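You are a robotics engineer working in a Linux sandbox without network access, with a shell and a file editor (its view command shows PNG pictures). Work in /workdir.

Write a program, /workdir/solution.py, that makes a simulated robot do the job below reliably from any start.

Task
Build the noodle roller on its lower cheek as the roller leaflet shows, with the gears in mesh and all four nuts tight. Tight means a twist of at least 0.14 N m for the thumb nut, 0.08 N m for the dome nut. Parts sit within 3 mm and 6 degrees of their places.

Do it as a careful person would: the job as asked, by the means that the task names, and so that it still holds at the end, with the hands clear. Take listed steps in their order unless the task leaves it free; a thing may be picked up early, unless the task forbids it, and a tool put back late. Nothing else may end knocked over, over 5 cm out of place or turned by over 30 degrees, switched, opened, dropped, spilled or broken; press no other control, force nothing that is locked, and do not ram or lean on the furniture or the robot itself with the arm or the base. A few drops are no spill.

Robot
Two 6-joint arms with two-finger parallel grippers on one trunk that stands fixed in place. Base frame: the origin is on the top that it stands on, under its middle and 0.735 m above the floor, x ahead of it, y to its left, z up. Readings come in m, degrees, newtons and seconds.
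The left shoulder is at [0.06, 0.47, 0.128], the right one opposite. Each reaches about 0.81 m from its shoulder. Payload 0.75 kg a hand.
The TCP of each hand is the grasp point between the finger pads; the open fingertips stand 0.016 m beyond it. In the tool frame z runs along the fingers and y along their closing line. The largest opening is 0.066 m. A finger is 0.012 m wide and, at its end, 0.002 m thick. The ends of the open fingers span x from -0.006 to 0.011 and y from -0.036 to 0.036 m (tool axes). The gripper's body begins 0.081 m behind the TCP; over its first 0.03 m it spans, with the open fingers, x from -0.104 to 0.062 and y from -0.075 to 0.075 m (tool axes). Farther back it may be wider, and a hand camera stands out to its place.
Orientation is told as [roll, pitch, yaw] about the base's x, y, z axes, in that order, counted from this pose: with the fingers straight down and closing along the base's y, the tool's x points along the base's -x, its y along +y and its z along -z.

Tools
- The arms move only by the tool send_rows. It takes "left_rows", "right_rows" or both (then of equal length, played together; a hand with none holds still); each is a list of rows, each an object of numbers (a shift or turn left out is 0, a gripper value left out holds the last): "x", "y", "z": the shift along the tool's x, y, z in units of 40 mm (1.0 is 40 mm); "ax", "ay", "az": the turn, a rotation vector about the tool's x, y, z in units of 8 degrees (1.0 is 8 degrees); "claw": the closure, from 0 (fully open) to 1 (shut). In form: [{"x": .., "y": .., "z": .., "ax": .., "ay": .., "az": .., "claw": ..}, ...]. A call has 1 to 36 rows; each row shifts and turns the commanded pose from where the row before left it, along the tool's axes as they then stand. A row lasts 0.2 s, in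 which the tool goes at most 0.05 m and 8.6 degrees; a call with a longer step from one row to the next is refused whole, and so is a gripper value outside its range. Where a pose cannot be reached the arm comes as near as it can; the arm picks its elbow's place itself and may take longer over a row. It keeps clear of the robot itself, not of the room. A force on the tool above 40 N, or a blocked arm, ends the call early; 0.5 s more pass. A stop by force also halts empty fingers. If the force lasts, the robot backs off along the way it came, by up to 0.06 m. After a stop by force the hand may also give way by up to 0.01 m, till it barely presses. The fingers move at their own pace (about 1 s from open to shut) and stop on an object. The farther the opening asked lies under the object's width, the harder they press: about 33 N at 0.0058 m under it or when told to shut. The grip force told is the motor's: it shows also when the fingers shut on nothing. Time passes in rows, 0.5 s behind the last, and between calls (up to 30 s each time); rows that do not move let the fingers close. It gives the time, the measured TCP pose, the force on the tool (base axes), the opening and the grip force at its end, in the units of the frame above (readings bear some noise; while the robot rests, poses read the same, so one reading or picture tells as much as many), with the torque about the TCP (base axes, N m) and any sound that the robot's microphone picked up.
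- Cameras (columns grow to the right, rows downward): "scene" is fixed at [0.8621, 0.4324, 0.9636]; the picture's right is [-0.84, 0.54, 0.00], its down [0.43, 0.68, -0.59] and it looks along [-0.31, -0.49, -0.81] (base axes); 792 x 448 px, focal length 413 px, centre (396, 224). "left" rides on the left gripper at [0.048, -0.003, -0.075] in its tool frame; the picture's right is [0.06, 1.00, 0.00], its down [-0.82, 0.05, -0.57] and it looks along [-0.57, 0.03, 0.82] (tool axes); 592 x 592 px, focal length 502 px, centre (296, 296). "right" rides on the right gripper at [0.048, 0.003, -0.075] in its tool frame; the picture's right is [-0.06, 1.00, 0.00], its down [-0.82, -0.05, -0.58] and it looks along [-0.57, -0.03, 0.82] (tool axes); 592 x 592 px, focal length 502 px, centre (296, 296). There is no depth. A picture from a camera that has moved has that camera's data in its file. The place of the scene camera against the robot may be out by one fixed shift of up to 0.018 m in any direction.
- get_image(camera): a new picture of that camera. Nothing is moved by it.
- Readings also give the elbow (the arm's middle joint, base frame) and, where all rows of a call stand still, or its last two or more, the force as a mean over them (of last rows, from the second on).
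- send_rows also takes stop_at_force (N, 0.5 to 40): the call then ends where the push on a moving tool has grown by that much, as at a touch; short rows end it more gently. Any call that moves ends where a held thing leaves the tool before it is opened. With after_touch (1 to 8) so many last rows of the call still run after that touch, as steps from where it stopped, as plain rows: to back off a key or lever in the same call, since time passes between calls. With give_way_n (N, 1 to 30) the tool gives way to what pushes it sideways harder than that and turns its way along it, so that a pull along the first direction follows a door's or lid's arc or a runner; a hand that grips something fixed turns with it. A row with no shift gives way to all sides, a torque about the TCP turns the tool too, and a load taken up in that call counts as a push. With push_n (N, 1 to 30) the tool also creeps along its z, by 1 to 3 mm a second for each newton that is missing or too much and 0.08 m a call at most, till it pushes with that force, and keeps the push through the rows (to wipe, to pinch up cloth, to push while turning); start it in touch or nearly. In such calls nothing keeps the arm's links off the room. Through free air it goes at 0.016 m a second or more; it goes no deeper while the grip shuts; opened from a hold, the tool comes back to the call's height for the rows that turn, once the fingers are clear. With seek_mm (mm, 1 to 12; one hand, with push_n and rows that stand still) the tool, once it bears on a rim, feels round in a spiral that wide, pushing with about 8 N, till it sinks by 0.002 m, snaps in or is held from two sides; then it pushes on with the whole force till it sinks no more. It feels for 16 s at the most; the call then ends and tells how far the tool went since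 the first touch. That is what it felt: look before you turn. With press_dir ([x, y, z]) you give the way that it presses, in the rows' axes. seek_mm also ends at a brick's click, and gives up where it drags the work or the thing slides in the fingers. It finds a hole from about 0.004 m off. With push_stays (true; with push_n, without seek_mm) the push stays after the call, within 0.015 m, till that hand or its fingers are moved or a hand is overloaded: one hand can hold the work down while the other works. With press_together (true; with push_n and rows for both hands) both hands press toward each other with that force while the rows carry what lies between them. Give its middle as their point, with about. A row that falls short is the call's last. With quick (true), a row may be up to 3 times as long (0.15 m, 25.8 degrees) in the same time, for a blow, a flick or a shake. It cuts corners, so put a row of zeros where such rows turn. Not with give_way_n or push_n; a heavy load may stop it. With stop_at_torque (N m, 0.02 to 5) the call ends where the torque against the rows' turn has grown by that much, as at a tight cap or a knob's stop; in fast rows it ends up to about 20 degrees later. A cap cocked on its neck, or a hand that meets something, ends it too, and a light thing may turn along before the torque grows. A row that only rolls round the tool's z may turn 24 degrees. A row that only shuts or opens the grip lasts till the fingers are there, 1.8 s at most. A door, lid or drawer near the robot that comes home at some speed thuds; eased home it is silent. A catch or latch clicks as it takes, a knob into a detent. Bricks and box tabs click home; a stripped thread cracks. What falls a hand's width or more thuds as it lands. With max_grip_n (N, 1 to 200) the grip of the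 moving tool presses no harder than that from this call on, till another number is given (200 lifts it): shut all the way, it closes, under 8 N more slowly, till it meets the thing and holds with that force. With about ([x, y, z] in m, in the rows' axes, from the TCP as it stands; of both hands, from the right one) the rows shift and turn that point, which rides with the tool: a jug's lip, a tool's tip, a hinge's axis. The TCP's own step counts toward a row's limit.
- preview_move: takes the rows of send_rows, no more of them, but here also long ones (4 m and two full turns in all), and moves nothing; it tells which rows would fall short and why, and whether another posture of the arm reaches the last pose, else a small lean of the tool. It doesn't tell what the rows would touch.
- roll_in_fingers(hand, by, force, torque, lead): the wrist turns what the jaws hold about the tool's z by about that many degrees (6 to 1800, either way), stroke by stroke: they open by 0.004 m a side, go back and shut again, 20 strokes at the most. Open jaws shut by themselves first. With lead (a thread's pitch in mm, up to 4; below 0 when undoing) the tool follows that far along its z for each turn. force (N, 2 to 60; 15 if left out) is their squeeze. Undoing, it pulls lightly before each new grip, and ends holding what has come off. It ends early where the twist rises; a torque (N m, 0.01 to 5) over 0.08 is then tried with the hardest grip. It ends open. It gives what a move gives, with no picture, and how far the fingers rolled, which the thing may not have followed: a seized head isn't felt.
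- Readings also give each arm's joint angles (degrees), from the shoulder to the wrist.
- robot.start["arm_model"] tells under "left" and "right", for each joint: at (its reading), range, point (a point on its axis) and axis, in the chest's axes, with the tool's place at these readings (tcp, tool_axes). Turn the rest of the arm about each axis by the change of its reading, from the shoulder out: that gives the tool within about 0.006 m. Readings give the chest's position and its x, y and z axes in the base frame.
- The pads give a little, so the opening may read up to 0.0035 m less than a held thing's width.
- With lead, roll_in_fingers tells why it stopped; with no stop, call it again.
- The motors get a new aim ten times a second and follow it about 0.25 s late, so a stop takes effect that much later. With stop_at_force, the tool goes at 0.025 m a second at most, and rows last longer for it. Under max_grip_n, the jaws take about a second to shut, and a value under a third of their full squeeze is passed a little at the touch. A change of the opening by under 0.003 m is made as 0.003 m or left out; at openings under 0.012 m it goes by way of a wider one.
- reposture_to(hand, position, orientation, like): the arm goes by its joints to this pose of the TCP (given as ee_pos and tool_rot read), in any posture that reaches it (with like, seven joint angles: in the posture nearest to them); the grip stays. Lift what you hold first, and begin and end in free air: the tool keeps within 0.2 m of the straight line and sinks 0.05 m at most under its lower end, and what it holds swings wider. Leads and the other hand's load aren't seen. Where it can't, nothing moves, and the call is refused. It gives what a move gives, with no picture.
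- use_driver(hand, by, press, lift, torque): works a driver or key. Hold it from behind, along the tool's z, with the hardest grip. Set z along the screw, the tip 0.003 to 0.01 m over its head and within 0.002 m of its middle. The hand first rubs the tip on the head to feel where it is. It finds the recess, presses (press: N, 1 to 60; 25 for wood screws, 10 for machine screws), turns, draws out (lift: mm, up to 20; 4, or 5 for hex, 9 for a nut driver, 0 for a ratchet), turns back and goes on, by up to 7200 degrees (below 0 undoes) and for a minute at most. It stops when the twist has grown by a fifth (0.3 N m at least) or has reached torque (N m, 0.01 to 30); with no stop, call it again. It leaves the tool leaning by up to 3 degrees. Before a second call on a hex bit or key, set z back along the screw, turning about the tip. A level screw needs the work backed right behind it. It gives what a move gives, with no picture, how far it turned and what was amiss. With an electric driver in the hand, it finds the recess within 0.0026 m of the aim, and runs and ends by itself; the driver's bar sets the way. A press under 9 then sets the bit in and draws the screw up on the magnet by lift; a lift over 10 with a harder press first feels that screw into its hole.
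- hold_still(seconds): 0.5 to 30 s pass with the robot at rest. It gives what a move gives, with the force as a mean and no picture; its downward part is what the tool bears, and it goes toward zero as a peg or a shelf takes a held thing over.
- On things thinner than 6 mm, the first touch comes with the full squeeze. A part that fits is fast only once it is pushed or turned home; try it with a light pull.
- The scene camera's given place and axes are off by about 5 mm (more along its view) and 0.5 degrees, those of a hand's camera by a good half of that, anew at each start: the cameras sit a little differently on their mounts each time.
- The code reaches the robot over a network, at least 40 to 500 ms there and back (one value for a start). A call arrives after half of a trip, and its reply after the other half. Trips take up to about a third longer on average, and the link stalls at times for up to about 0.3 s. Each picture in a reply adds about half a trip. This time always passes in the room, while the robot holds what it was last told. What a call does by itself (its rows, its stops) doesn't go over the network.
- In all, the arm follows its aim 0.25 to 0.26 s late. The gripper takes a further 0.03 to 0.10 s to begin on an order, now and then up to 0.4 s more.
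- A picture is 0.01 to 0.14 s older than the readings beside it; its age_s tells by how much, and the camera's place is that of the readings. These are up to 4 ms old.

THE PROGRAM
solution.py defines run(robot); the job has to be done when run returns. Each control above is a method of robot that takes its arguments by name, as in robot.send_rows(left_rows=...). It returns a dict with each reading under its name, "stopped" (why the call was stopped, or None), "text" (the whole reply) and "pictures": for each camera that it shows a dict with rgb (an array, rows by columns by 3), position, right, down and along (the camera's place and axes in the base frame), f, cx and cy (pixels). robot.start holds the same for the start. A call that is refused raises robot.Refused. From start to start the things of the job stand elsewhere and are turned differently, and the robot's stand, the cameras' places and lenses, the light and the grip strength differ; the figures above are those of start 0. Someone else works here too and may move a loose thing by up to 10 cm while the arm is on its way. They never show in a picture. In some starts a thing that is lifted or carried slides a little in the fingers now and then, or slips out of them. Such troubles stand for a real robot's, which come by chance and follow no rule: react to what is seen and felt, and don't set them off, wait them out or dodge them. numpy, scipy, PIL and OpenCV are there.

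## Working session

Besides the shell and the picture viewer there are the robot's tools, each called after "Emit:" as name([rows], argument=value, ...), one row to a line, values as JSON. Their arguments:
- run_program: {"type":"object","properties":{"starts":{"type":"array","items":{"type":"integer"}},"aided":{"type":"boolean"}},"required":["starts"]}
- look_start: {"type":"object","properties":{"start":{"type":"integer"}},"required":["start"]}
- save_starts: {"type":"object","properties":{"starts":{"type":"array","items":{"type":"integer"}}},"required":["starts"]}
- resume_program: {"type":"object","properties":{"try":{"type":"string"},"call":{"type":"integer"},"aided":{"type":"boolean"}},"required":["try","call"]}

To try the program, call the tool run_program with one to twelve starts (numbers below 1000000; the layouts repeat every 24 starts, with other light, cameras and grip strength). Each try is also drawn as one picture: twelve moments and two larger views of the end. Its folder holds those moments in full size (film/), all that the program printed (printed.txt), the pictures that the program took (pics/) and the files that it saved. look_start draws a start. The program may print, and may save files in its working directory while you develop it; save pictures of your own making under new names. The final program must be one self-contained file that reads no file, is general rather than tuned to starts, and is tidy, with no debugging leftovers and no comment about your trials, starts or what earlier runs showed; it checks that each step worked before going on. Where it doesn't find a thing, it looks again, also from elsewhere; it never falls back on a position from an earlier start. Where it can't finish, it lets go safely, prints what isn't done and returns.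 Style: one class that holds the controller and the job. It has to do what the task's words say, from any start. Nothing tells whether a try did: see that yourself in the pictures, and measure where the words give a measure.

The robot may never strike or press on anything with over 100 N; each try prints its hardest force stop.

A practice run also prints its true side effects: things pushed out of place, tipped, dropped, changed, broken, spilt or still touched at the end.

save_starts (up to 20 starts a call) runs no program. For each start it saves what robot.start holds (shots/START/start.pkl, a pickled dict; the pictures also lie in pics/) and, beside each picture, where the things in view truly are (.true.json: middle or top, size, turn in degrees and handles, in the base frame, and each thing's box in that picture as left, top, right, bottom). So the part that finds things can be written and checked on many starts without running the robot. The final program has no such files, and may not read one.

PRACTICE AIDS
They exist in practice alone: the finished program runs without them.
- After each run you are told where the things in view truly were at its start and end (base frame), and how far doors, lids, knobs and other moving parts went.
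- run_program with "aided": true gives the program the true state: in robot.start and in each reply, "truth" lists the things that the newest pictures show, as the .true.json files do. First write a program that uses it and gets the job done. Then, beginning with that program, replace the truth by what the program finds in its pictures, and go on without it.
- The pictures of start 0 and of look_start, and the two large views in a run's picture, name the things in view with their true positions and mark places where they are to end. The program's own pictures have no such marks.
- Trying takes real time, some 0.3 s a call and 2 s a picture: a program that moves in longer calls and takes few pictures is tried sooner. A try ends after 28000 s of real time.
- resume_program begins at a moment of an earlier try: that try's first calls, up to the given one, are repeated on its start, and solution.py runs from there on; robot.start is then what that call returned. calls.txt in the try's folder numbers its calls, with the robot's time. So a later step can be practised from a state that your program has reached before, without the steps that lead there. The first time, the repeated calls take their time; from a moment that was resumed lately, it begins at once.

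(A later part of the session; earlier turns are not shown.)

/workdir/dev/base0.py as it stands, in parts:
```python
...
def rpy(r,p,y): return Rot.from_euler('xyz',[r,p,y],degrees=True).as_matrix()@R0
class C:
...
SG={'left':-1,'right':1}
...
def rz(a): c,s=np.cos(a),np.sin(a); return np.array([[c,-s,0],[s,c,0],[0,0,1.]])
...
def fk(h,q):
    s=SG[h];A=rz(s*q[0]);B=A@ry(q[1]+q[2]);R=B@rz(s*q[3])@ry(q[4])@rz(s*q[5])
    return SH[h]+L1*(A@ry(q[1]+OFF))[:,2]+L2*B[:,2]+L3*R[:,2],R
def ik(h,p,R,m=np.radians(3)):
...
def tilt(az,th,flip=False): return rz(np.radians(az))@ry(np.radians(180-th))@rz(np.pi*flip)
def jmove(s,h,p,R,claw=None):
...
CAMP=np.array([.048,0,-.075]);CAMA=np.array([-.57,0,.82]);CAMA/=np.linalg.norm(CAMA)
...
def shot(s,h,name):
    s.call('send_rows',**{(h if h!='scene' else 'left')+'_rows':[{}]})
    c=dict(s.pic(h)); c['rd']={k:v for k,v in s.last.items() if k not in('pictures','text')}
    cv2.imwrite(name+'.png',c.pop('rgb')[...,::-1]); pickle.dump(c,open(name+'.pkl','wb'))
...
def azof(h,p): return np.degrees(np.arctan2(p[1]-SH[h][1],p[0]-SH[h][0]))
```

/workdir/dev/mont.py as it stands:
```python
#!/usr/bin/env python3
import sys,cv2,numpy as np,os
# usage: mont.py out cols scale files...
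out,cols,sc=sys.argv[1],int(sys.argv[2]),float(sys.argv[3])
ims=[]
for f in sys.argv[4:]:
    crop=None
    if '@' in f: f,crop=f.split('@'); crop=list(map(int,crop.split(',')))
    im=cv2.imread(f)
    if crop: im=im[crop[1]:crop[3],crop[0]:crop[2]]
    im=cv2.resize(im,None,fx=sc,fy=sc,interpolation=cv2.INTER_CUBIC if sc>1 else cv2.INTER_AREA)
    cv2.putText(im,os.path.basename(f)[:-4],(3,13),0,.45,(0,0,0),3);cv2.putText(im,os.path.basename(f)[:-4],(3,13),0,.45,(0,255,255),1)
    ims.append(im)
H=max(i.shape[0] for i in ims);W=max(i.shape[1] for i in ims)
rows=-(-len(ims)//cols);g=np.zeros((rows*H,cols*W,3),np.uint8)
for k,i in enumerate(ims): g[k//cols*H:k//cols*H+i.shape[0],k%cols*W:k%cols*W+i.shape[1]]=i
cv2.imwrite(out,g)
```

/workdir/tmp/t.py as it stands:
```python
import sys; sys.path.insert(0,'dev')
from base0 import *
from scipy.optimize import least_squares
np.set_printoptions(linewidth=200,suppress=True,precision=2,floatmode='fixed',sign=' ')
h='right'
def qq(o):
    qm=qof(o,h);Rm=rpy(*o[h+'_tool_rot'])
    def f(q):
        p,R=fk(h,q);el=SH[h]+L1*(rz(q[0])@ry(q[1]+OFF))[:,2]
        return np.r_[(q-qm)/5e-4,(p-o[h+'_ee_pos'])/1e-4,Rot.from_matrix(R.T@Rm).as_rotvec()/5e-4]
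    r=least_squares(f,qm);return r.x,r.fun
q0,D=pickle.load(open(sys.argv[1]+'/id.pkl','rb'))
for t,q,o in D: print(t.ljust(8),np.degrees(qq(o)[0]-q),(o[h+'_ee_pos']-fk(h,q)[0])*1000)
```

```bash
cd /workdir; python3 tmp/t.py runs/007_start2
```

```text
pre      [-0.38 -0.79  1.25  0.30 -0.34 -0.47] [-2.73 -3.93 -1.78]
s.02     [-0.40 -0.61  1.17  0.26 -0.34 -0.29] [-1.98 -3.85 -2.60]
s.02     [-0.42 -0.63  1.18  0.24 -0.37 -0.31] [-1.92 -3.97 -2.52]
s.02     [-0.43 -0.46  0.81  0.72 -0.09 -0.31] [-2.16 -2.59 -2.14]
s.02     [-0.47 -0.49  0.82  0.75 -0.11 -0.35] [-2.11 -2.81 -1.97]
s.02     [-0.49 -0.38  0.64  0.76 -0.01 -0.38] [-1.55 -2.74 -1.69]
s.02     [-0.51 -0.40  0.66  0.74 -0.03 -0.40] [-1.49 -2.96 -1.61]
s.02     [-0.53 -0.42  0.68  0.72 -0.05 -0.42] [-1.43 -3.18 -1.54]
s.02     [-0.53 -0.43  0.70  0.71 -0.09 -0.34] [-1.38 -3.20 -1.56]
s.02     [-0.50 -0.41  0.61  0.68 -0.02 -0.39] [-1.42 -3.23 -1.18]
s.02     [-0.52 -0.43  0.63  0.66 -0.04 -0.41] [-1.36 -3.45 -1.10]
s.06     [-0.38 -0.50  0.70  0.58 -0.01 -0.33] [-2.19 -2.82 -1.17]
s.06     [-0.38 -0.56  0.76  0.47 -0.08 -0.21] [-2.21 -3.08 -0.84]
s.06     [-0.37 -0.59  0.79  0.38 -0.15 -0.19] [-1.84 -3.25 -0.51]
s.06     [-0.32 -0.67  0.89  0.22 -0.27 -0.09] [-2.06 -3.22 -0.28]
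s.06     [-0.39 -0.28  0.48  0.48  0.28 -0.15] [-1.78 -2.98 -1.85]
s.06     [-0.45 -0.36  0.55  0.70  0.23 -0.31] [-2.20 -2.95 -1.71]
s.06     [-0.51 -0.42  0.61  0.64  0.17 -0.37] [-2.02 -3.62 -1.48]
s.06     [-0.39 -0.49  0.65  0.57  0.11 -0.44] [-2.33 -2.98 -1.05]
s.06     [-0.25 -0.45  0.71  0.52  0.04 -0.12] [-2.55 -2.05 -1.52]
s.06     [-0.31 -0.51  0.77  0.46 -0.02 -0.18] [-2.36 -2.71 -1.29]
s.2      [-0.34 -0.62  0.95  0.49 -0.13 -0.09] [-2.64 -2.94 -1.52]
s.2      [-0.32 -0.66  1.05  0.38 -0.21  0.04] [-2.70 -3.16 -1.55]
s.2      [-0.44 -0.70  1.03  0.79 -0.36 -0.28] [-2.44 -2.58 -1.18]
s.2      [-0.18 -0.51  0.84  0.38 -0.03 -0.07] [-2.77 -1.89 -1.71]
s.2      [-0.29 -0.52  0.86  0.47 -0.10 -0.09] [-2.39 -2.51 -1.64]
s.2      [-0.21 -0.59  0.94  0.35 -0.23  0.02] [-2.40 -2.13 -1.27]
s.2      [-0.35 -0.27  0.33  0.36  0.46 -0.10] [-1.79 -3.24 -0.90]
s.2      [-0.35 -0.44  0.52  0.31  0.24 -0.28] [-1.87 -3.45 -0.33]
s.2      [-0.41 -0.56  0.73  0.36  0.05 -0.20] [-1.93 -3.97 -0.56]
s.2      [-0.40 -0.51  0.66  0.59 -0.02 -0.27] [-1.88 -2.88 -0.60]
s.6      [-0.30 -0.25  0.16  0.38  0.50 -0.29] [-1.65 -2.79  0.10]
s.6      [-0.26 -0.40  0.25  0.47  0.28 -0.48] [-1.80 -1.99  1.00]
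s.6      [-0.30 -0.61  0.73  0.36 -0.15 -0.36] [-1.72 -2.77  0.29]
s.6      [-0.09 -0.39  0.47  0.08  0.17 -0.19] [-1.92 -2.03 -0.13]
s.6      [-0.10 -0.63  0.74 -0.12 -0.14  0.00] [-1.80 -2.75  0.75]
s.6      [-0.27 -0.31  0.17  0.20  0.50 -0.16] [-1.46 -3.05  0.81]
s.6      [-0.30 -0.62  0.74  0.19 -0.12 -0.55] [-1.40 -3.31  0.57]
s.6      [-0.22 -0.52  0.66  0.06  0.18 -0.28] [-1.93 -3.54 -0.07]
s1+tiny  [ 0.16  0.47 -0.35  0.68  0.47  0.02] [-1.66  3.29 -2.63]
s1+tiny  [-0.07  0.80 -0.33  0.38  0.17 -0.10] [ 1.44  1.82 -5.11]
s1+tiny  [ 0.10  1.00 -0.59  0.68  0.41 -0.05] [ 0.48  4.03 -5.51]
s1+tiny  [ 0.12  0.80 -0.44  0.59  0.37 -0.00] [ 0.26  3.50 -4.63]
s1+tiny  [-0.01  0.79 -0.45  0.60  0.15 -0.16] [ 1.37  3.03 -4.26]
s1+tiny  [ 0.04  0.91 -0.35  0.48  0.07 -0.05] [ 1.73  3.31 -5.71]
s1+tiny  [ 0.02  0.92 -0.46  0.98  0.53 -0.17] [ 0.32  3.81 -6.06]
s1+tiny  [-0.02  0.98 -0.47  0.85  0.16 -0.29] [ 1.86  3.82 -5.82]
s1+tiny  [ 0.23  1.02 -0.55  0.58  0.56  0.32] [ 0.85  4.44 -5.98]
s1+tiny  [-0.02  0.92 -0.42  0.85  0.36 -0.09] [ 1.37  3.24 -6.04]
s1+zero  [-0.37 -0.10  0.56  0.39  0.08 -0.37] [-0.95 -2.56 -3.48]
s1+zero  [-0.31 -0.32  0.43  0.30  0.33 -0.38] [-1.84 -3.08 -1.12]
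s1+zero  [-0.28 -0.50  0.89  0.46 -0.08 -0.19] [-2.58 -2.39 -2.16]
s1+zero  [-0.36 -0.58  0.98  0.28 -0.34 -0.19] [-1.67 -3.29 -1.61]
s1+zero  [-0.30 -0.32  0.53  0.20  0.18 -0.44] [-1.43 -3.07 -1.26]
s1+zero  [-0.35 -0.40  0.76  0.39 -0.11 -0.17] [-1.44 -2.80 -1.73]
s1+zero  [-0.32 -0.22  0.46  0.25  0.00 -0.18] [-0.52 -2.57 -1.31]
s1+zero  [-0.27 -0.31  0.55  0.16  0.09 -0.26] [-1.16 -2.78 -1.11]
dither   [-0.07  0.72 -0.24  0.54 -0.04 -0.21] [ 1.48  2.43 -4.81]
dither   [-0.10  0.49 -0.13  0.45  0.56 -0.08] [-0.54  0.30 -4.43]
dither   [-0.07  0.48 -0.05  0.62  0.15 -0.08] [ 0.07  1.63 -4.36]
dither   [ 0.02  0.47 -0.12  0.79  0.26 -0.18] [-0.77  2.61 -4.21]
dither   [-0.11  0.54 -0.15  0.67  0.30 -0.24] [ 0.12  1.41 -4.46]
dither   [-0.12  0.72 -0.17  0.79 -0.07 -0.28] [ 1.76  2.62 -5.32]
dither   [-0.16  0.35  0.25  0.91 -0.00 -0.27] [-0.45  1.54 -5.28]
dither   [-0.15  0.31  0.13  0.94  0.07 -0.21] [-0.33  1.74 -4.34]
```

```bash
cd /workdir; cat > dev/u.py <<'E'
import sys; sys.path.insert(0,'/workdir/dev')
from base0 import *
from scipy.optimize import least_squares
np.set_printoptions(linewidth=200,suppress=True,precision=2)
def load(n):
    c=pickle.load(open(n+'.pkl','rb'));c['rgb']=cv2.imread(n+'.png')[...,::-1].copy()
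    c['R']=np.array([c['right'],c['down'],c['along']]).T;c['p']=np.array(c['position']);return c
def back(c,uv,z):
    uv=np.atleast_2d(uv);d=np.c_[(uv-[c['cx']-.5,c['cy']-.5])/c['f'],np.ones(len(uv))]@c['R'].T
    return c['p']+d*((z-c['p'][2])/d[:,2])[:,None]
def proj(c,P):
    q=(np.atleast_2d(P)-c['p'])@c['R'];return q[:,:2]/q[:,2:]*c['f']+[c['cx']-.5,c['cy']-.5]
E
cat > tmp/t.py <<'E'
import sys; sys.path.insert(0,'dev')
from u import *
for n,z in (('L0',.036),('R0',.022)):
    c=load('runs/005_start0/'+n);im=c['rgb'].astype(float)
    m=((im[...,0]-im[...,1])/(im[...,0]+im[...,1]+10)>.22)&(im[...,1]-im[...,2]<20)
    cs,hh=cv2.findContours(m.astype(np.uint8),cv2.RETR_CCOMP,cv2.CHAIN_APPROX_NONE)
    k=np.argmax([cv2.contourArea(x) for x in cs]);a=cv2.approxPolyDP(cs[k],2.5,True)[:,0]
    H=[back(c,x[:,0],z) for x,h_ in zip(cs,hh[0]) if h_[3]==k and len(x)>25]
    H.sort(key=lambda x:-len(x));o=(H[0].mean(0)+H[1].mean(0))/2;y=H[0].mean(0)-H[1].mean(0);y*=np.sign(y[1]);yaw=np.arctan2(-y[0],y[1]);A=rz(yaw)
    print(n,o,np.degrees(yaw));print(((back(c,a,z)-o)@A*1000)[:,:2].T)
    for x in H: print(((x.mean(0)-o)@A*1000)[:2],np.linalg.norm(x-x.mean(0),axis=1).mean()*2000)
    if n=='L0': print('white',(back(c,[[60,15],[160,470],[480,425]],.012)-o)@A*1000,'peg,block',(back(c,[[220,69],[132,90]],.024)-o)@A*1000)
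    else: print('white',(back(c,[[400,8],[580,95],[100,405],[480,580]],.012)-o)@A*1000,'pegs',(back(c,[[297,196],[381,238],[148,286],[182,357],[324,427],[401,410]],.02)-o)@A*1000)
c=load('runs/005_start0/R5');print((back(c,[[540,50],[495,400]],.012)-o)@A*1000,(back(c,[[228,256],[437,280],[300,202]],.026)-o)@A*1000)
E
python3 tmp/t.py; cd runs/005_start0; ../../dev/mont.py ../../tmp/a.jpg 4 2.2 R8.png@250,60,450,260 RS1.png@290,280,490,480 RS1.png@100,240,300,440 RS0.png@200,260,400,460 LS0.png@180,60,380,260 LS0.png@380,40,580,240 L2.png@130,170,330,370 L1.png@150,250,350,450 leaf5.png@190,120,390,320 leaf3.png@240,160,440,360 leaf3.png@30,392,230,592 leaf2.png@130,170,330,370
```

```text
L0 [0.5  0.2  0.04] -1.1334818455533087
[[ 13.13  24.77  25.58  64.41  71.71  82.86  81.    79.13  70.25  63.39  24.49  21.08  12.32 -14.22 -23.23 -22.96 -13.13]
 [-80.34 -69.09 -20.28 -20.28 -41.52 -42.61  43.39  44.87  43.49  22.08  21.34  70.25  78.68  78.9   70.37 -70.76 -80.5 ]]
[-0.   13.89] 16.180213955617315
[ -0.   -13.89] 16.07332862292934
[  0.96 -61.89] 6.109292395130777
[54.88  0.87] 5.112427166859467
white [[ 181.72   93.9   -24.  ]
 [ -87.42   93.6   -24.  ]
 [-100.59 -100.54  -24.  ]] peg,block [[130.82  10.61 -12.  ]
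 [128.52  60.43 -12.  ]]
R0 [ 0.47 -0.07  0.02] -3.0298068778197886
[[-11.25 -15.78 -12.39   0.53  -1.45 -14.67  -1.74 -10.51 -12.5  -17.89 -23.01 -25.51 -23.25 -25.25 -24.45 -13.44 -15.73 -10.92  -2.96  12.28  24.13  24.81  68.79  73.22  77.67  84.36  86.05  84.24
   73.66  67.48  24.64  22.23  12.13  -1.12  -1.69]
 [ 91.18  88.97  87.81  64.66  61.58  81.09  59.34  52.93  47.03  43.68  34.14 -45.94 -49.04 -53.56 -70.78 -82.87 -92.48 -93.58 -81.12 -81.89 -71.71 -22.24 -21.96 -40.71 -45.46 -44.89 -32.86  45.07
   44.02  21.4   21.84  71.79  80.85  80.69  76.2 ]]
[ -0.   -14.41] 17.374153467059784
[-0.   14.41] 17.3374063711132
[72.97 -0.62] 14.525712304787556
[ -1.71 -68.35] 5.371926887250435
[60.38 -1.05] 7.6392944347512906
[ 2.42 70.32] 6.230989203888134
white [[ 228.47   24.78  -10.  ]
 [ 230.12 -102.65  -10.  ]
 [ -86.03   85.3   -10.  ]
 [ -78.13 -188.17  -10.  ]] pegs [[ 91.46  29.85  -2.  ]
 [ 91.36 -29.16  -2.  ]
 [ -1.09  89.09  -2.  ]
 [-31.94  49.97  -2.  ]
 [-31.68 -50.53  -2.  ]
 [ -0.15 -89.31  -2.  ]]
[[ 190.43 -357.62  -10.  ]
 [ -29.11 -360.33  -10.  ]] [[  42.71 -182.3     4.  ]
 [  42.84 -309.44    4.  ]
 [  79.78 -221.78    4.  ]]
```

View /workdir/tmp/a.jpg

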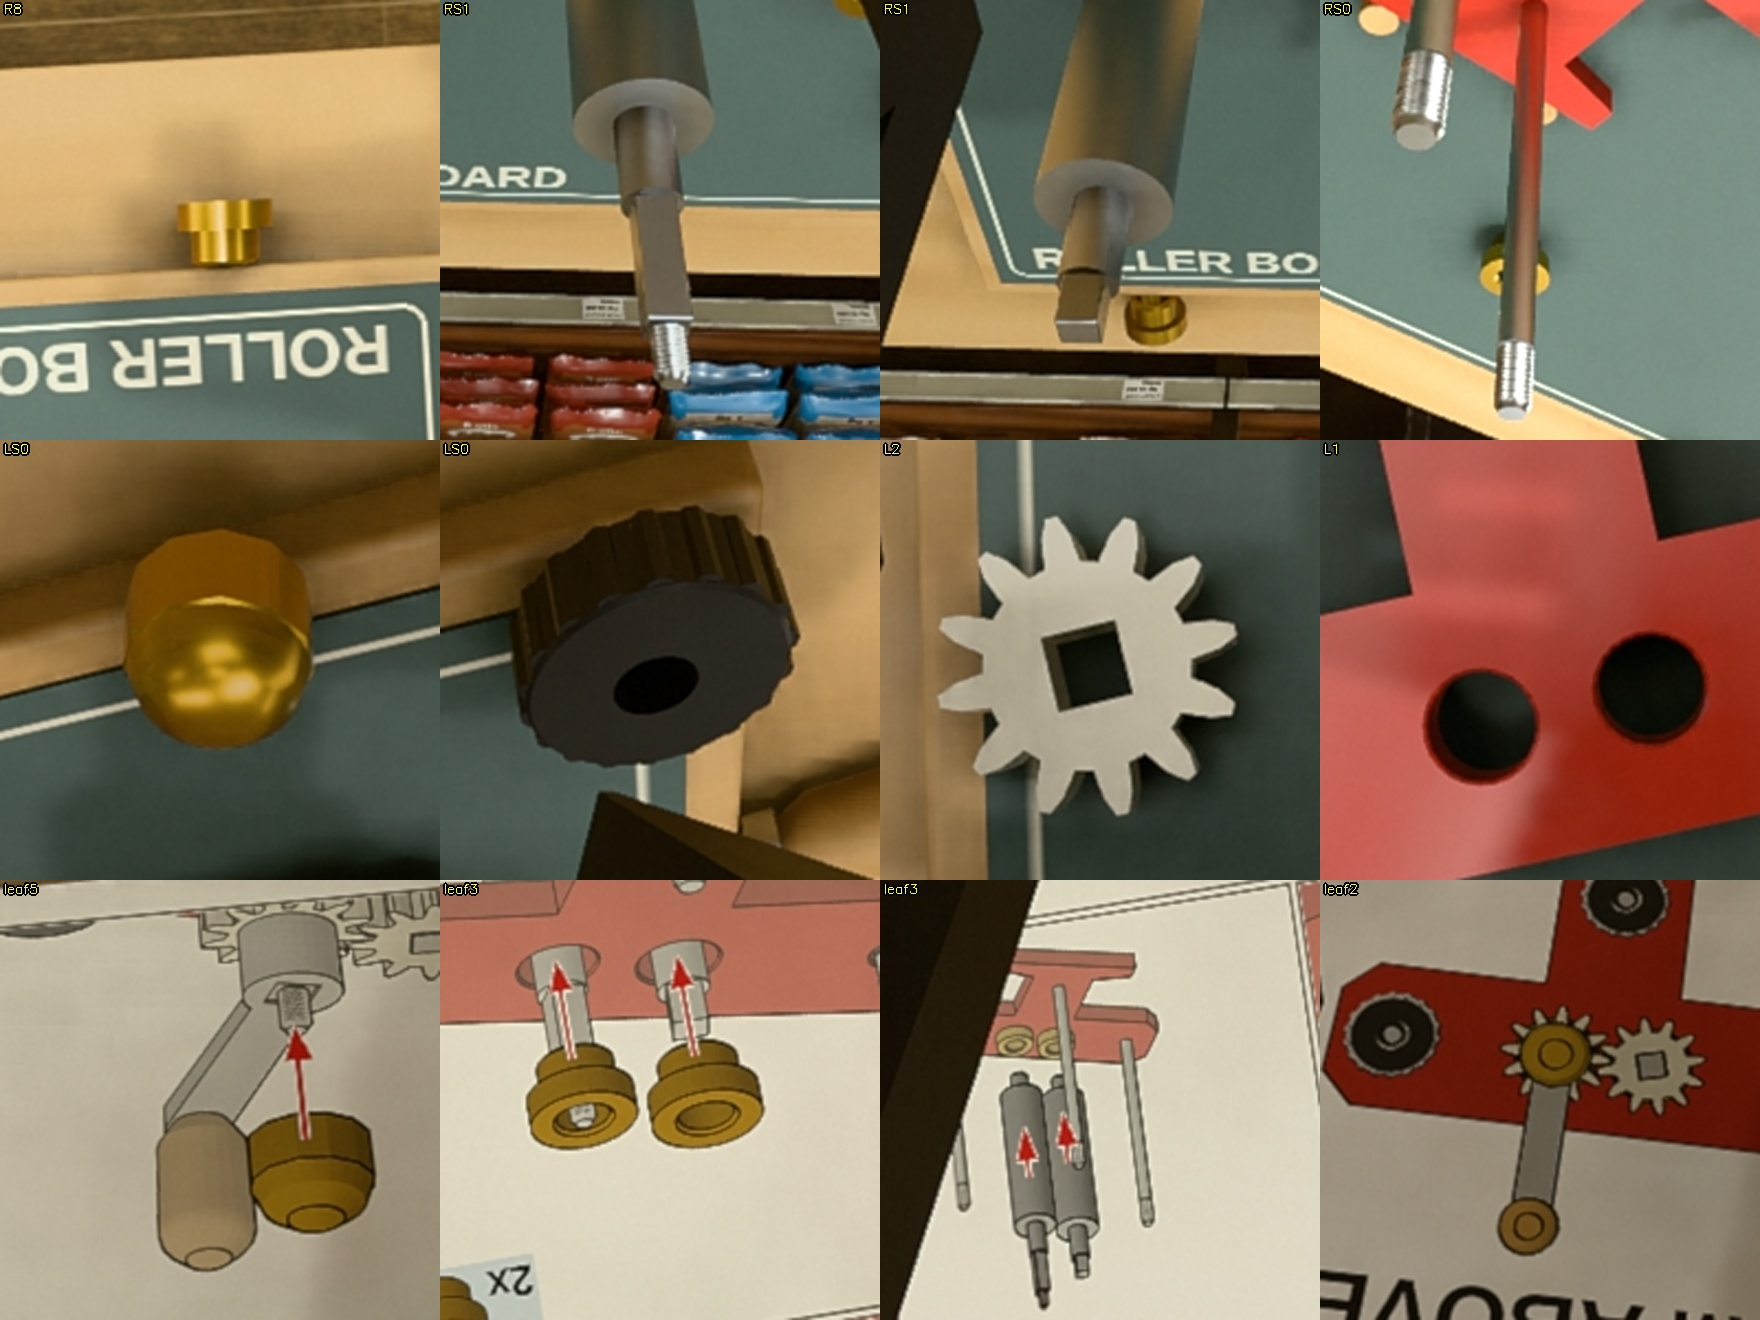

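```bash
cd /workdir
cat dev/base0.py > solution.py; cat >> solution.py <<'E'
def run(robot):
    c=C(robot); rng=np.random.default_rng(1)
    T={t['name']:t for t in robot.start['truth']}
    pickle.dump(robot.start['truth'],open('truth.pkl','wb'))
    uc=np.array(T['upper cheek']['centre']);A=rz(np.radians(T['upper cheek']['yaw']-90));lc=uc+A@[0,-.27,0]
    c.jmove('left',[.35,.45,.3],rpy(0,0,0)); c.jmove('right',[.35,-.45,.3],rpy(0,0,0))
    for h in('right','left'):
        n=0;sg=SG[h]
        for flip,side in((0,0),(1,1),(1,-1)):
            c.jmove(h,[.45,-sg*.25,.34],tilt(sg*30+15*side,45,flip))
            k=0
            while k<9:
                at=(uc if h=='left' and k>4 else lc)+np.r_[rng.uniform(-.02,.02,2),0]
                daz=rng.uniform(10,60)*side if flip else rng.uniform(-60,60)
                R=tilt(azof(h,at)+daz,rng.uniform(20,65) if flip else rng.uniform(-10,15),flip)
                z=rng.uniform(.2,.28); a=R@CAMA; p=at-a*(z-at[2])/-a[2]
                low=p+R@[-.105,0,-.1]
                if ik(h,p,R) is None or p[0]<.38 or low[2]<.22 or (low[0]<.3 and low[2]<.28): continue
                c.jmove(h,p,R);c.shot(h,f'{h}{n:02d}');n+=1;k+=1
                if k==3:
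                    q=ik(h,p,R)
                    for s in (1,-1):
                        if c.jmove(h,*fk(h,q+s*np.radians([2,2,-2,3,3,3]))):
                            c.jmove(h,p,R);c.shot(h,f'{h}{n:02d}');n+=1
            c.jmove(h,[.45,-sg*.25,.34],tilt(sg*30+15*side,45,flip))
        c.jmove(h,[.35,-sg*.45,.33],tilt(0,40))
    if abs(uc[1]-.236)<.002:
        Rr=tilt(45-12,70,True);v=Rr@CAMA;z=np.cross(v,[0,0,1]);z/=np.linalg.norm(z)
        mid=np.array([.5,.0,.3]);R=np.array([v,np.cross(z,v),z]).T
        c.jmove('right',mid-.3*v-Rr@CAMP+Rr@[-.82*.06,0,-.57*.06],Rr)
        for i,a in enumerate((-90,0,90)):
            c.jmove('left',mid+.08*z,R@rz(np.radians(a)),claw=.6);c.shot('right',f'grip{i}')
    pickle.dump(c.log,open('log.pkl','wb'))
    print('.\n'*900)
E
```

```text
(no output)
```

Emit:
run_program(starts=[2,3,4], aided=true)

```text
start 2: the program ran to its end; ended at 239 s after 238 calls; force stops 0; side effects: none; picture: runs/008_start2/film.png
truly, at the start (base frame, m): bush middle [0.524, -0.142, 0.02], turned 125.0 degrees; bush middle [0.525, -0.422, 0.013], turned -178.0 degrees; bush middle [0.655, 0.046, 0.02], turned 76.0 degrees; upper cheek middle [0.54, 0.236, 0.031], turned 92.0 degrees; bush middle [0.736, -0.293, 0.02], turned 22.0 degrees; spacer sleeve middle [0.461, -0.222, 0.062], turned 92.0 degrees; short roller middle [0.559, -0.319, 0.081], turned 92.0 degrees; spacer sleeve middle [0.465, -0.342, 0.062], turned 92.0 degrees; gear middle [0.622, -0.152, 0.017], turned -80.0 degrees; long roller middle [0.556, -0.239, 0.094], turned 92.0 degrees; gear middle [0.462, 0.213, 0.017], turned -168.0 degrees; spacer sleeve middle [0.463, -0.282, 0.062], turned 92.0 degrees; crank middle [0.716, 0.159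, 0.031], turned -132.0 degrees; thumb nut middle [0.465, 0.114, 0.02], turned -3.0 degrees; thumb nut middle [0.525, 0.398, 0.008], turned -87.0 degrees; thumb nut middle [0.477, 0.36, 0.014], turned 174.0 degrees
truly, at the end (base frame, m): bush middle [0.524, -0.142, 0.02], turned 125.0 degrees; bush middle [0.525, -0.422, 0.013], turned -178.0 degrees; bush middle [0.655, 0.046, 0.02], turned 76.0 degrees; upper cheek middle [0.54, 0.236, 0.031], turned 92.0 degrees; bush middle [0.736, -0.293, 0.02], turned 22.0 degrees; spacer sleeve middle [0.461, -0.222, 0.062], turned 92.0 degrees; short roller middle [0.559, -0.319, 0.081], turned 92.0 degrees; spacer sleeve middle [0.465, -0.342, 0.062], turned 92.0 degrees; gear middle [0.622, -0.152, 0.017], turned -80.0 degrees; long roller middle [0.556, -0.239, 0.094], turned 92.0 degrees; gear middle [0.462, 0.213, 0.017], turned -168.0 degrees; spacer sleeve middle [0.463, -0.282, 0.062], turned 92.0 degrees; crank middle [0.716, 0.159, 0.031], turned -132.0 degrees; thumb nut middle [0.465, 0.114, 0.02], turned -3.0 degrees; thumb nut middle [0.525, 0.398, 0.008], turned -87.0 degrees; thumb nut middle [0.477, 0.36, 0.014], turned 174.0 degrees
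-4.8] 208.9
left [0.45 0.25 0.34] err mm [ 1.6 -1.1 -3.5] dq [-0.09  0.58 -0.09  0.36  0.14  0.11] [6.6, -4.3, 4.8] 211.2
left [0.35 0.45 0.33] err mm [ 1.1 -0.9 -0.3] dq [-1.06  0.09  0.05  1.89 -0.34 -0.72] [4.5, -1.3, 3.8] 215.6
right [ 0.359 -0.091  0.44 ] err mm [-1.2 -4.2 -4.7] dq [-0.13 -0.75  1.33 -0.05  0.13  0.51] [-2.9, -6.3, -6.4] 221.2
left [ 0.544 -0.067  0.3  ] err mm [ 1.7  3.1 -2.4] dq [-0.4  -0.18  0.39 -2.97  0.3   2.83] [-5.4, 7.8, 2.3] 225.9
left [ 0.544 -0.067  0.3  ] err mm [ 3.1  2.3 -2.7] dq [-0.3   0.12 -0.11 -3.27 -0.3   3.93] [-6.4, 7.7, 2.5] 229.6
left [ 0.544 -0.067  0.3  ] err mm [ 3.5  2.3 -1.5] dq [-0.3   0.12 -0.21 -1.77 -0.3   1.23] [-2.5, 3.8, 1.5] 237.9
.
.
.
.
.
.
.
.
.
.
.
.
.
.
.
.
.
.
.
.
.
.
.
.
.
.
.
.
.
.
.
.
.
.
.
.
.
.
.
.
.
.
.
.
.
.
.
.
.
.
.
.
.
.
.
.
.
.
.
.
.
.
.
.
.
.
.
.
.
.
.
.
.
.
.
.
.
.
.
.
.
.
.
.
.
.
.
.
.
.
.
.
.
.
.
.
.
.
.
.
.
.
.
.
.
.
.
.
.
.
.
.
.
.
.
.
.
.
.
.
.
.
.
.
.
.
.
.
.
.
.
.
.
.
.
.
.
.
.
.
.
.
.
.
.
.
.
.
.
.
.
.
.
.
.
.
.
.
.
.
.
.
.
.
.
.
.
.
.
.
.
.
.
.
.
.
.
.
.
.
.
.
.
.
.
.
.
.
.
.
.
.
.
.
.
.
.
.
.
.
.
.
.
.
.
.
.
.
.
.
.
.
.
.
.
.
.
.
.
.
.
.
.
.
.
.
.
.
.
.
.
.
.
.
.
.
.
.
.
.
.
.
.
.
.
.
.
.
.
.
.
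.
.
.
.
.
.
.
.
.
.
.
.
.
.
.
.
.
.
.
.
.
.
.
.
.
.
.
.
.
.
.
.
.
.
.
.
.
.
.
.
.
.
.
.
.
.
.
.
.
.
.
.
.
.
.
.
.
.
.
.
.
.
.
.
.
.
.
.
.
.
.
.
.
.
.
.
.
.
.
.
.
.
.
.
.
.
.
.
.
.
.
.
.
.
.
.
.
.
.
.
.
.
.
.
.
.
.
.
.
.
.
.
.
.
.
.
.
.
.
.
.
.
.
.
.
.
.
.
.
.
.
.
.
.
.
.
.
.
.
.
.
.
.
.
.
.
.
.
.
.
.
.
.
.
.
.
.
.
.
.
.
.
.
.
.
.
.
.
.
.
.
.
.
.
.
.
.
.
.
.
.
.
.
.
.
.
.
.
.
.
.
.
.
.
.
.
.
.
.
.
.
.
.
.
.
.
.
.
.
.
.
.
.
.
.
.
.
.
.
.
.
.
.
.
.
.
.
.
.
.
.
.
.
.
.
.
.
.
.
.
.
.
.
.
.
.
.
.
.
.
.
.
.
.
.
.
.
.
.
.
.
.
.
.
.
.
.
.
.
.
.
.
.
.
.
.
.
.
.
.
.
.
.
.
.
.
.
.
.
.
.
.
.
.
.
.
.
.
.
.
.
.
.
.
.
.
.
.
.
.
.
.
.
.
.
.
.
.
.
.
.
.
.
.
.
.
.
.
.
.
.
.
.
.
.
.
.
.
.
.
.
.
.
.
.
.
.
.
.
.
.
.
.
.
.
.
.
.
.
.
.
.
.
.
.
.
.
.
.
.
.
.
.
.
.
.
.
.
.
.
.
.
.
.
.
.
.
.
.
.
.
.
.
.
.
.
.
.
.
.
.
.
.
.
.
.
.
.
.
.
.
.
.
.
.
.
.
.
.
.
.
.
.
.
.
.
.
.
.
.
.
.
.
.
.
.
.
.
.
.
.
.
.
.
.
.
.
.
.
.
.
.
.
.
.
.
.
.
.
.
.
.
.
.
.
.
.
.
.
.
.
.
.
.
.
.
.
.
.
.
.
.
.
.
.
.
.
.
.
.
.
.
.
.
.
.
.
.
.
.
.
.
.
.
.
.
.
.
.
.
.
.
.
.
.
.
.
.
.
.
.
.
.
.
.
.
.
.
.
.
.
.
.
.
.
.
.
.
.
.
.
.
.
.
.
.
.
.
.
.
.
.
.
.
.
.
.
.
.
.
.
.
.
.
.
.
.
.
.
.
.
.
.
.
.
.
.
.
.
.
.
.
.
.
.
.
.
.
.
.
.
.
.
.
.
.
.
.
.
.
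.
.
.
.
.
.
.
.
.
.
.
.
.
.
.
.
.
.
.
.
.
.
.
.
.
.
.
.
.
.
.
.
.
.
.
.
.
.
.
.
.
.
.
.
.
.
.
.
.

start 3: the program ran to its end; ended at 298 s after 228 calls; force stops 0; side effects: none; picture: runs/008_start3/film.png
truly, at the start (base frame, m): bush middle [0.419, -0.179, 0.02], turned -102.0 degrees; bush middle [0.614, -0.303, 0.02], turned -14.0 degrees; bush middle [0.616, -0.053, 0.02], turned -95.0 degrees; upper cheek middle [0.479, 0.222, 0.031], turned 91.0 degrees; bush middle [0.481, -0.163, 0.02], turned -162.0 degrees; spacer sleeve middle [0.389, -0.234, 0.062], turned 91.0 degrees; short roller middle [0.485, -0.333, 0.081], turned 91.0 degrees; spacer sleeve middle [0.391, -0.354, 0.062], turned 91.0 degrees; gear middle [0.589, -0.113, 0.017], turned 52.0 degrees; long roller middle [0.484, -0.253, 0.094], turned 91.0 degrees; gear middle [0.355, 0.335, 0.017], turned -114.0 degrees; spacer sleeve middle [0.39, -0.294, 0.062], turned 91.0 degrees; crank middle [0.677, 0.093, 0.016], turned 52.0 degrees; thumb nut middle [0.558, 0.338, 0.02], turned -120.0 degrees; thumb nut middle [0.659, 0.203, 0.02], turned -73.0 degrees; thumb nut middle [0.356, 0.035, 0.02], turned -9.0 degrees
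truly, at the end (base frame, m): bush middle [0.419, -0.179, 0.02], turned -102.0 degrees; bush middle [0.614, -0.303, 0.02], turned -14.0 degrees; bush middle [0.616, -0.053, 0.02], turned -95.0 degrees; upper cheek middle [0.479, 0.222, 0.031], turned 91.0 degrees; bush middle [0.481, -0.163, 0.02], turned -162.0 degrees; spacer sleeve middle [0.389, -0.234, 0.062], turned 91.0 degrees; short roller middle [0.485, -0.333, 0.081], turned 91.0 degrees; spacer sleeve middle [0.391, -0.354, 0.062], turned 91.0 degrees; gear middle [0.589, -0.113, 0.017], turned 52.0 degrees; long roller middle [0.484, -0.253, 0.094], turned 91.0 degrees; gear middle [0.355, 0.335, 0.017], turned -114.0 degrees; spacer sleeve middle [0.39, -0.294, 0.062], turned 91.0 degrees; crank middle [0.677, 0.093, 0.016], turned 52.0 degrees; thumb nut middle [0.558, 0.338, 0.02], turned -120.0 degrees; thumb nut middle [0.659, 0.203, 0.02], turned -73.0 degrees; thumb nut middle [0.356, 0.035, 0.02], turned -9.0 degrees
48] [-3.0, 1.8, 1.1] 275.0
left [0.479 0.248 0.222] err mm [ 3.3 -1.5 -6. ] dq [-0.43  1.18 -0.28  1.53  0.02 -1.38] [8.1, -2.5, 1.7] 279.5
left [0.478 0.235 0.26 ] err mm [-0.3  4.7 -6.5] dq [-1.06 -0.05  1.17  1.7  -0.29 -1.58] [-5.1, 3.2, -4.3] 282.5
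left [0.465 0.219 0.219] err mm [-1.9  0.7 -1.6] dq [-0.11 -0.29  0.71  0.35 -0.15 -0.2 ] [-8.5, 3.0, -2.8] 286.4
left [0.495 0.203 0.217] err mm [-1.7  4.5 -1.8] dq [-0.63 -0.61  1.32  0.75 -0.22 -0.66] [-9.6, 3.9, -3.4] 289.2
left [0.45 0.25 0.34] err mm [ 3.   3.8 -3.2] dq [-1.19  0.28  0.31  1.56  0.14 -1.69] [7.4, -0.9, 4.3] 292.9
left [0.35 0.45 0.33] err mm [1.2 0.5 0.3] dq [-1.56  0.09 -0.05  2.29 -0.34 -1.32] [4.5, -2.0, 3.9] 297.6
.
.
.
.
.
.
.
.
.
.
.
.
.
.
.
.
.
.
.
.
.
.
.
.
.
.
.
.
.
.
.
.
.
.
.
.
.
.
.
.
.
.
.
.
.
.
.
.
.
.
.
.
.
.
.
.
.
.
.
.
.
.
.
.
.
.
.
.
.
.
.
.
.
.
.
.
.
.
.
.
.
.
.
.
.
.
.
.
.
.
.
.
.
.
.
.
.
.
.
.
.
.
.
.
.
.
.
.
.
.
.
.
.
.
.
.
.
.
.
.
.
.
.
.
.
.
.
.
.
.
.
.
.
.
.
.
.
.
.
.
.
.
.
.
.
.
.
.
.
.
.
.
.
.
.
.
.
.
.
.
.
.
.
.
.
.
.
.
.
.
.
.
.
.
.
.
.
.
.
.
.
.
.
.
.
.
.
.
.
.
.
.
.
.
.
.
.
.
.
.
.
.
.
.
.
.
.
.
.
.
.
.
.
.
.
.
.
.
.
.
.
.
.
.
.
.
.
.
.
.
.
.
.
.
.
.
.
.
.
.
.
.
.
.
.
.
.
.
.
.
.
.
.
.
.
.
.
.
.
.
.
.
.
.
.
.
.
.
.
.
.
.
.
.
.
.
.
.
.
.
.
.
.
.
.
.
.
.
.
.
.
.
.
.
.
.
.
.
.
.
.
.
.
.
.
.
.
.
.
.
.
.
.
.
.
.
.
.
.
.
.
.
.
.
.
.
.
.
.
.
.
.
.
.
.
.
.
.
.
.
.
.
.
.
.
.
.
.
.
.
.
.
.
.
.
.
.
.
.
.
.
.
.
.
.
.
.
.
.
.
.
.
.
.
.
.
.
.
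.
.
.
.
.
.
.
.
.
.
.
.
.
.
.
.
.
.
.
.
.
.
.
.
.
.
.
.
.
.
.
.
.
.
.
.
.
.
.
.
.
.
.
.
.
.
.
.
.
.
.
.
.
.
.
.
.
.
.
.
.
.
.
.
.
.
.
.
.
.
.
.
.
.
.
.
.
.
.
.
.
.
.
.
.
.
.
.
.
.
.
.
.
.
.
.
.
.
.
.
.
.
.
.
.
.
.
.
.
.
.
.
.
.
.
.
.
.
.
.
.
.
.
.
.
.
.
.
.
.
.
.
.
.
.
.
.
.
.
.
.
.
.
.
.
.
.
.
.
.
.
.
.
.
.
.
.
.
.
.
.
.
.
.
.
.
.
.
.
.
.
.
.
.
.
.
.
.
.
.
.
.
.
.
.
.
.
.
.
.
.
.
.
.
.
.
.
.
.
.
.
.
.
.
.
.
.
.
.
.
.
.
.
.
.
.
.
.
.
.
.
.
.
.
.
.
.
.
.
.
.
.
.
.
.
.
.
.
.
.
.
.
.
.
.
.
.
.
.
.
.
.
.
.
.
.
.
.
.
.
.
.
.
.
.
.
.
.
.
.
.
.
.
.
.
.
.
.
.
.
.
.
.
.
.
.
.
.
.
.
.
.
.
.
.
.
.
.
.
.
.
.
.
.
.
.
.
.
.
.
.
.
.
.
.
.
.
.
.
.
.
.
.
.
.
.
.
.
.
.
.
.
.
.
.
.
.
.
.
.
.
.
.
.
.
.
.
.
.
.
.
.
.
.
.
.
.
.
.
.
.
.
.
.
.
.
.
.
.
.
.
.
.
.
.
.
.
.
.
.
.
.
.
.
.
.
.
.
.
.
.
.
.
.
.
.
.
.
.
.
.
.
.
.
.
.
.
.
.
.
.
.
.
.
.
.
.
.
.
.
.
.
.
.
.
.
.
.
.
.
.
.
.
.
.
.
.
.
.
.
.
.
.
.
.
.
.
.
.
.
.
.
.
.
.
.
.
.
.
.
.
.
.
.
.
.
.
.
.
.
.
.
.
.
.
.
.
.
.
.
.
.
.
.
.
.
.
.
.
.
.
.
.
.
.
.
.
.
.
.
.
.
.
.
.
.
.
.
.
.
.
.
.
.
.
.
.
.
.
.
.
.

start 4: the program ran to its end; ended at 278 s after 224 calls; force stops 0; side effects: none; picture: runs/008_start4/film.png
truly, at the start (base frame, m): bush middle [0.325, -0.375, 0.008], turned 8.0 degrees; bush middle [0.349, -0.098, 0.02], turned 83.0 degrees; bush middle [0.629, -0.19, 0.02], turned 21.0 degrees; upper cheek middle [0.49, 0.302, 0.031], turned 86.0 degrees; bush middle [0.399, -0.257, 0.02], turned 85.0 degrees; spacer sleeve middle [0.366, -0.146, 0.062], turned 86.0 degrees; short roller middle [0.455, -0.252, 0.081], turned 86.0 degrees; spacer sleeve middle [0.359, -0.266, 0.062], turned 86.0 degrees; gear middle [0.625, 0.035, 0.017], turned 93.0 degrees; long roller middle [0.46, -0.172, 0.094], turned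 86.0 degrees; gear middle [0.686, 0.352, 0.015], turned -105.0 degrees; spacer sleeve middle [0.363, -0.206, 0.062], turned 86.0 degrees; crank middle [0.652, 0.254, 0.031], turned 171.0 degrees; thumb nut middle [0.338, 0.295, 0.01], turned -51.0 degrees; thumb nut middle [0.55, 0.081, 0.02], turned 173.0 degrees; thumb nut middle [0.355, 0.372, 0.02], turned -167.0 degrees
truly, at the end (base frame, m): bush middle [0.325, -0.375, 0.008], turned 8.0 degrees; bush middle [0.349, -0.098, 0.02], turned 83.0 degrees; bush middle [0.629, -0.19, 0.02], turned 21.0 degrees; upper cheek middle [0.49, 0.302, 0.031], turned 86.0 degrees; bush middle [0.399, -0.257, 0.02], turned 85.0 degrees; spacer sleeve middle [0.366, -0.146, 0.062], turned 86.0 degrees; short roller middle [0.455, -0.252, 0.081], turned 86.0 degrees; spacer sleeve middle [0.359, -0.266, 0.062], turned 86.0 degrees; gear middle [0.625, 0.035, 0.017], turned 93.0 degrees; long roller middle [0.46, -0.172, 0.094], turned 86.0 degrees; gear middle [0.686, 0.352, 0.015], turned -105.0 degrees; spacer sleeve middle [0.363, -0.206, 0.062], turned 86.0 degrees; crank middle [0.652, 0.254, 0.031], turned 171.0 degrees; thumb nut middle [0.338, 0.295, 0.01], turned -51.0 degrees; thumb nut middle [0.55, 0.081, 0.02], turned 173.0 degrees; thumb nut middle [0.355, 0.372, 0.02], turned -167.0 degrees
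 [-10.0, 8.5, -4.6] 257.2
left [0.519 0.29  0.208] err mm [ 2.5 -4.9 -7.4] dq [ 0.13  1.42 -0.73  0.81  0.13 -0.7 ] [9.4, -4.0, 2.2] 261.2
left [0.527 0.27  0.269] err mm [-4.2 -0.4 -2.4] dq [ 0.   -0.79  1.64  0.62 -0.62 -0.15] [-8.1, 1.6, -3.7] 264.0
left [0.457 0.341 0.263] err mm [-0.3  1.3 -5.2] dq [-0.51  0.45  0.45  0.93  0.27 -0.91] [6.6, -0.5, 2.0] 266.9
left [0.449 0.339 0.254] err mm [ 2.   4.5 -3.2] dq [-1.06  0.57 -0.03  1.2   0.64 -1.42] [6.3, 1.0, 1.4] 269.9
left [0.45 0.25 0.34] err mm [-1.5  4.9 -1.7] dq [-0.99 -0.62  1.01  1.26 -0.06 -1.09] [-4.9, 2.7, -3.8] 273.1
left [0.35 0.45 0.33] err mm [ 0.2  0.8 -1.7] dq [-1.36 -0.11  0.35  1.99 -0.34 -1.02] [3.5, -0.7, 3.2] 277.7
.
.
.
.
.
.
.
.
.
.
.
.
.
.
.
.
.
.
.
.
.
.
.
.
.
.
.
.
.
.
.
.
.
.
.
.
.
.
.
.
.
.
.
.
.
.
.
.
.
.
.
.
.
.
.
.
.
.
.
.
.
.
.
.
.
.
.
.
.
.
.
.
.
.
.
.
.
.
.
.
.
.
.
.
.
.
.
.
.
.
.
.
.
.
.
.
.
.
.
.
.
.
.
.
.
.
.
.
.
.
.
.
.
.
.
.
.
.
.
.
.
.
.
.
.
.
.
.
.
.
.
.
.
.
.
.
.
.
.
.
.
.
.
.
.
.
.
.
.
.
.
.
.
.
.
.
.
.
.
.
.
.
.
.
.
.
.
.
.
.
.
.
.
.
.
.
.
.
.
.
.
.
.
.
.
.
.
.
.
.
.
.
.
.
.
.
.
.
.
.
.
.
.
.
.
.
.
.
.
.
.
.
.
.
.
.
.
.
.
.
.
.
.
.
.
.
.
.
.
.
.
.
.
.
.
.
.
.
.
.
.
.
.
.
.
.
.
.
.
.
.
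.
.
.
.
.
.
.
.
.
.
.
.
.
.
.
.
.
.
.
.
.
.
.
.
.
.
.
.
.
.
.
.
.
.
.
.
.
.
.
.
.
.
.
.
.
.
.
.
.
.
.
.
.
.
.
.
.
.
.
.
.
.
.
.
.
.
.
.
.
.
.
.
.
.
.
.
.
.
.
.
.
.
.
.
.
.
.
.
.
.
.
.
.
.
.
.
.
.
.
.
.
.
.
.
.
.
.
.
.
.
.
.
.
.
.
.
.
.
.
.
.
.
.
.
.
.
.
.
.
.
.
.
.
.
.
.
.
.
.
.
.
.
.
.
.
.
.
.
.
.
.
.
.
.
.
.
.
.
.
.
.
.
.
.
.
.
.
.
.
.
.
.
.
.
.
.
.
.
.
.
.
.
.
.
.
.
.
.
.
.
.
.
.
.
.
.
.
.
.
.
.
.
.
.
.
.
.
.
.
.
.
.
.
.
.
.
.
.
.
.
.
.
.
.
.
.
.
.
.
.
.
.
.
.
.
.
.
.
.
.
.
.
.
.
.
.
.
.
.
.
.
.
.
.
.
.
.
.
.
.
.
.
.
.
.
.
.
.
.
.
.
.
.
.
.
.
.
.
.
.
.
.
.
.
.
.
.
.
.
.
.
.
.
.
.
.
.
.
.
.
.
.
.
.
.
.
.
.
.
.
.
.
.
.
.
.
.
.
.
.
.
.
.
.
.
.
.
.
.
.
.
.
.
.
.
.
.
.
.
.
.
.
.
.
.
.
.
.
.
.
.
.
.
.
.
.
.
.
.
.
.
.
.
.
.
.
.
.
.
.
.
.
.
.
.
.
.
.
.
.
.
.
.
.
.
.
.
.
.
.
.
.
.
.
.
.
.
.
.
.
.
.
.
.
.
.
.
.
.
.
.
.
.
.
.
.
.
.
.
.
.
.
.
.
.
.
.
.
.
.
.
.
.
.
.
.
.
.
.
.
.
.
.
.
.
.
.
.
.
.
.
.
.
.
.
.
.
.
.
.
.
.
.
.
.
.
.
.
.
.
.
.
.
.
.
.
.
.
.
.
.
.
.
.
.
.
.
.
.
.
.
.
.
.
.
.
.
.
.
.
.
.
.
.
.
.
.
.
.
.
.
.
.
.
.
.
.
.
.
.
.
.
.
.
.
.
.
.
.
.
.
.
.
.
.
.
.
.
.
.
.
.
.
.
.
.
.
.
.
.
.
.
.
.
.
.
.
.
.
.
.
.
.
.
.
.
.
.
.
.
.
.
.
.
.
.
.
.
.
.
.
.
.
.
.
.
.
.
.
.
.
.
.
.
.
.
.
.
.
.
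.
.
.
.
.
.
.
.
.
.
.
.
.
.
.
.
.
.
.
.
.
.
.
.
.
.
.
.
.
.
.
.
.
.
.
.
.
.
.
.
.
.
.
.
.
.
.
.
.
```

```bash
cd /workdir; grep -E "STOP|unre" runs/008*/printed.txt | cut -c1-200; dev/mont.py tmp/a.jpg 3 1 runs/008_start2/grip?.png
```

```text
runs/008_start4/printed.txt:unreach [0.43423977 0.05495197 0.21405067]
```

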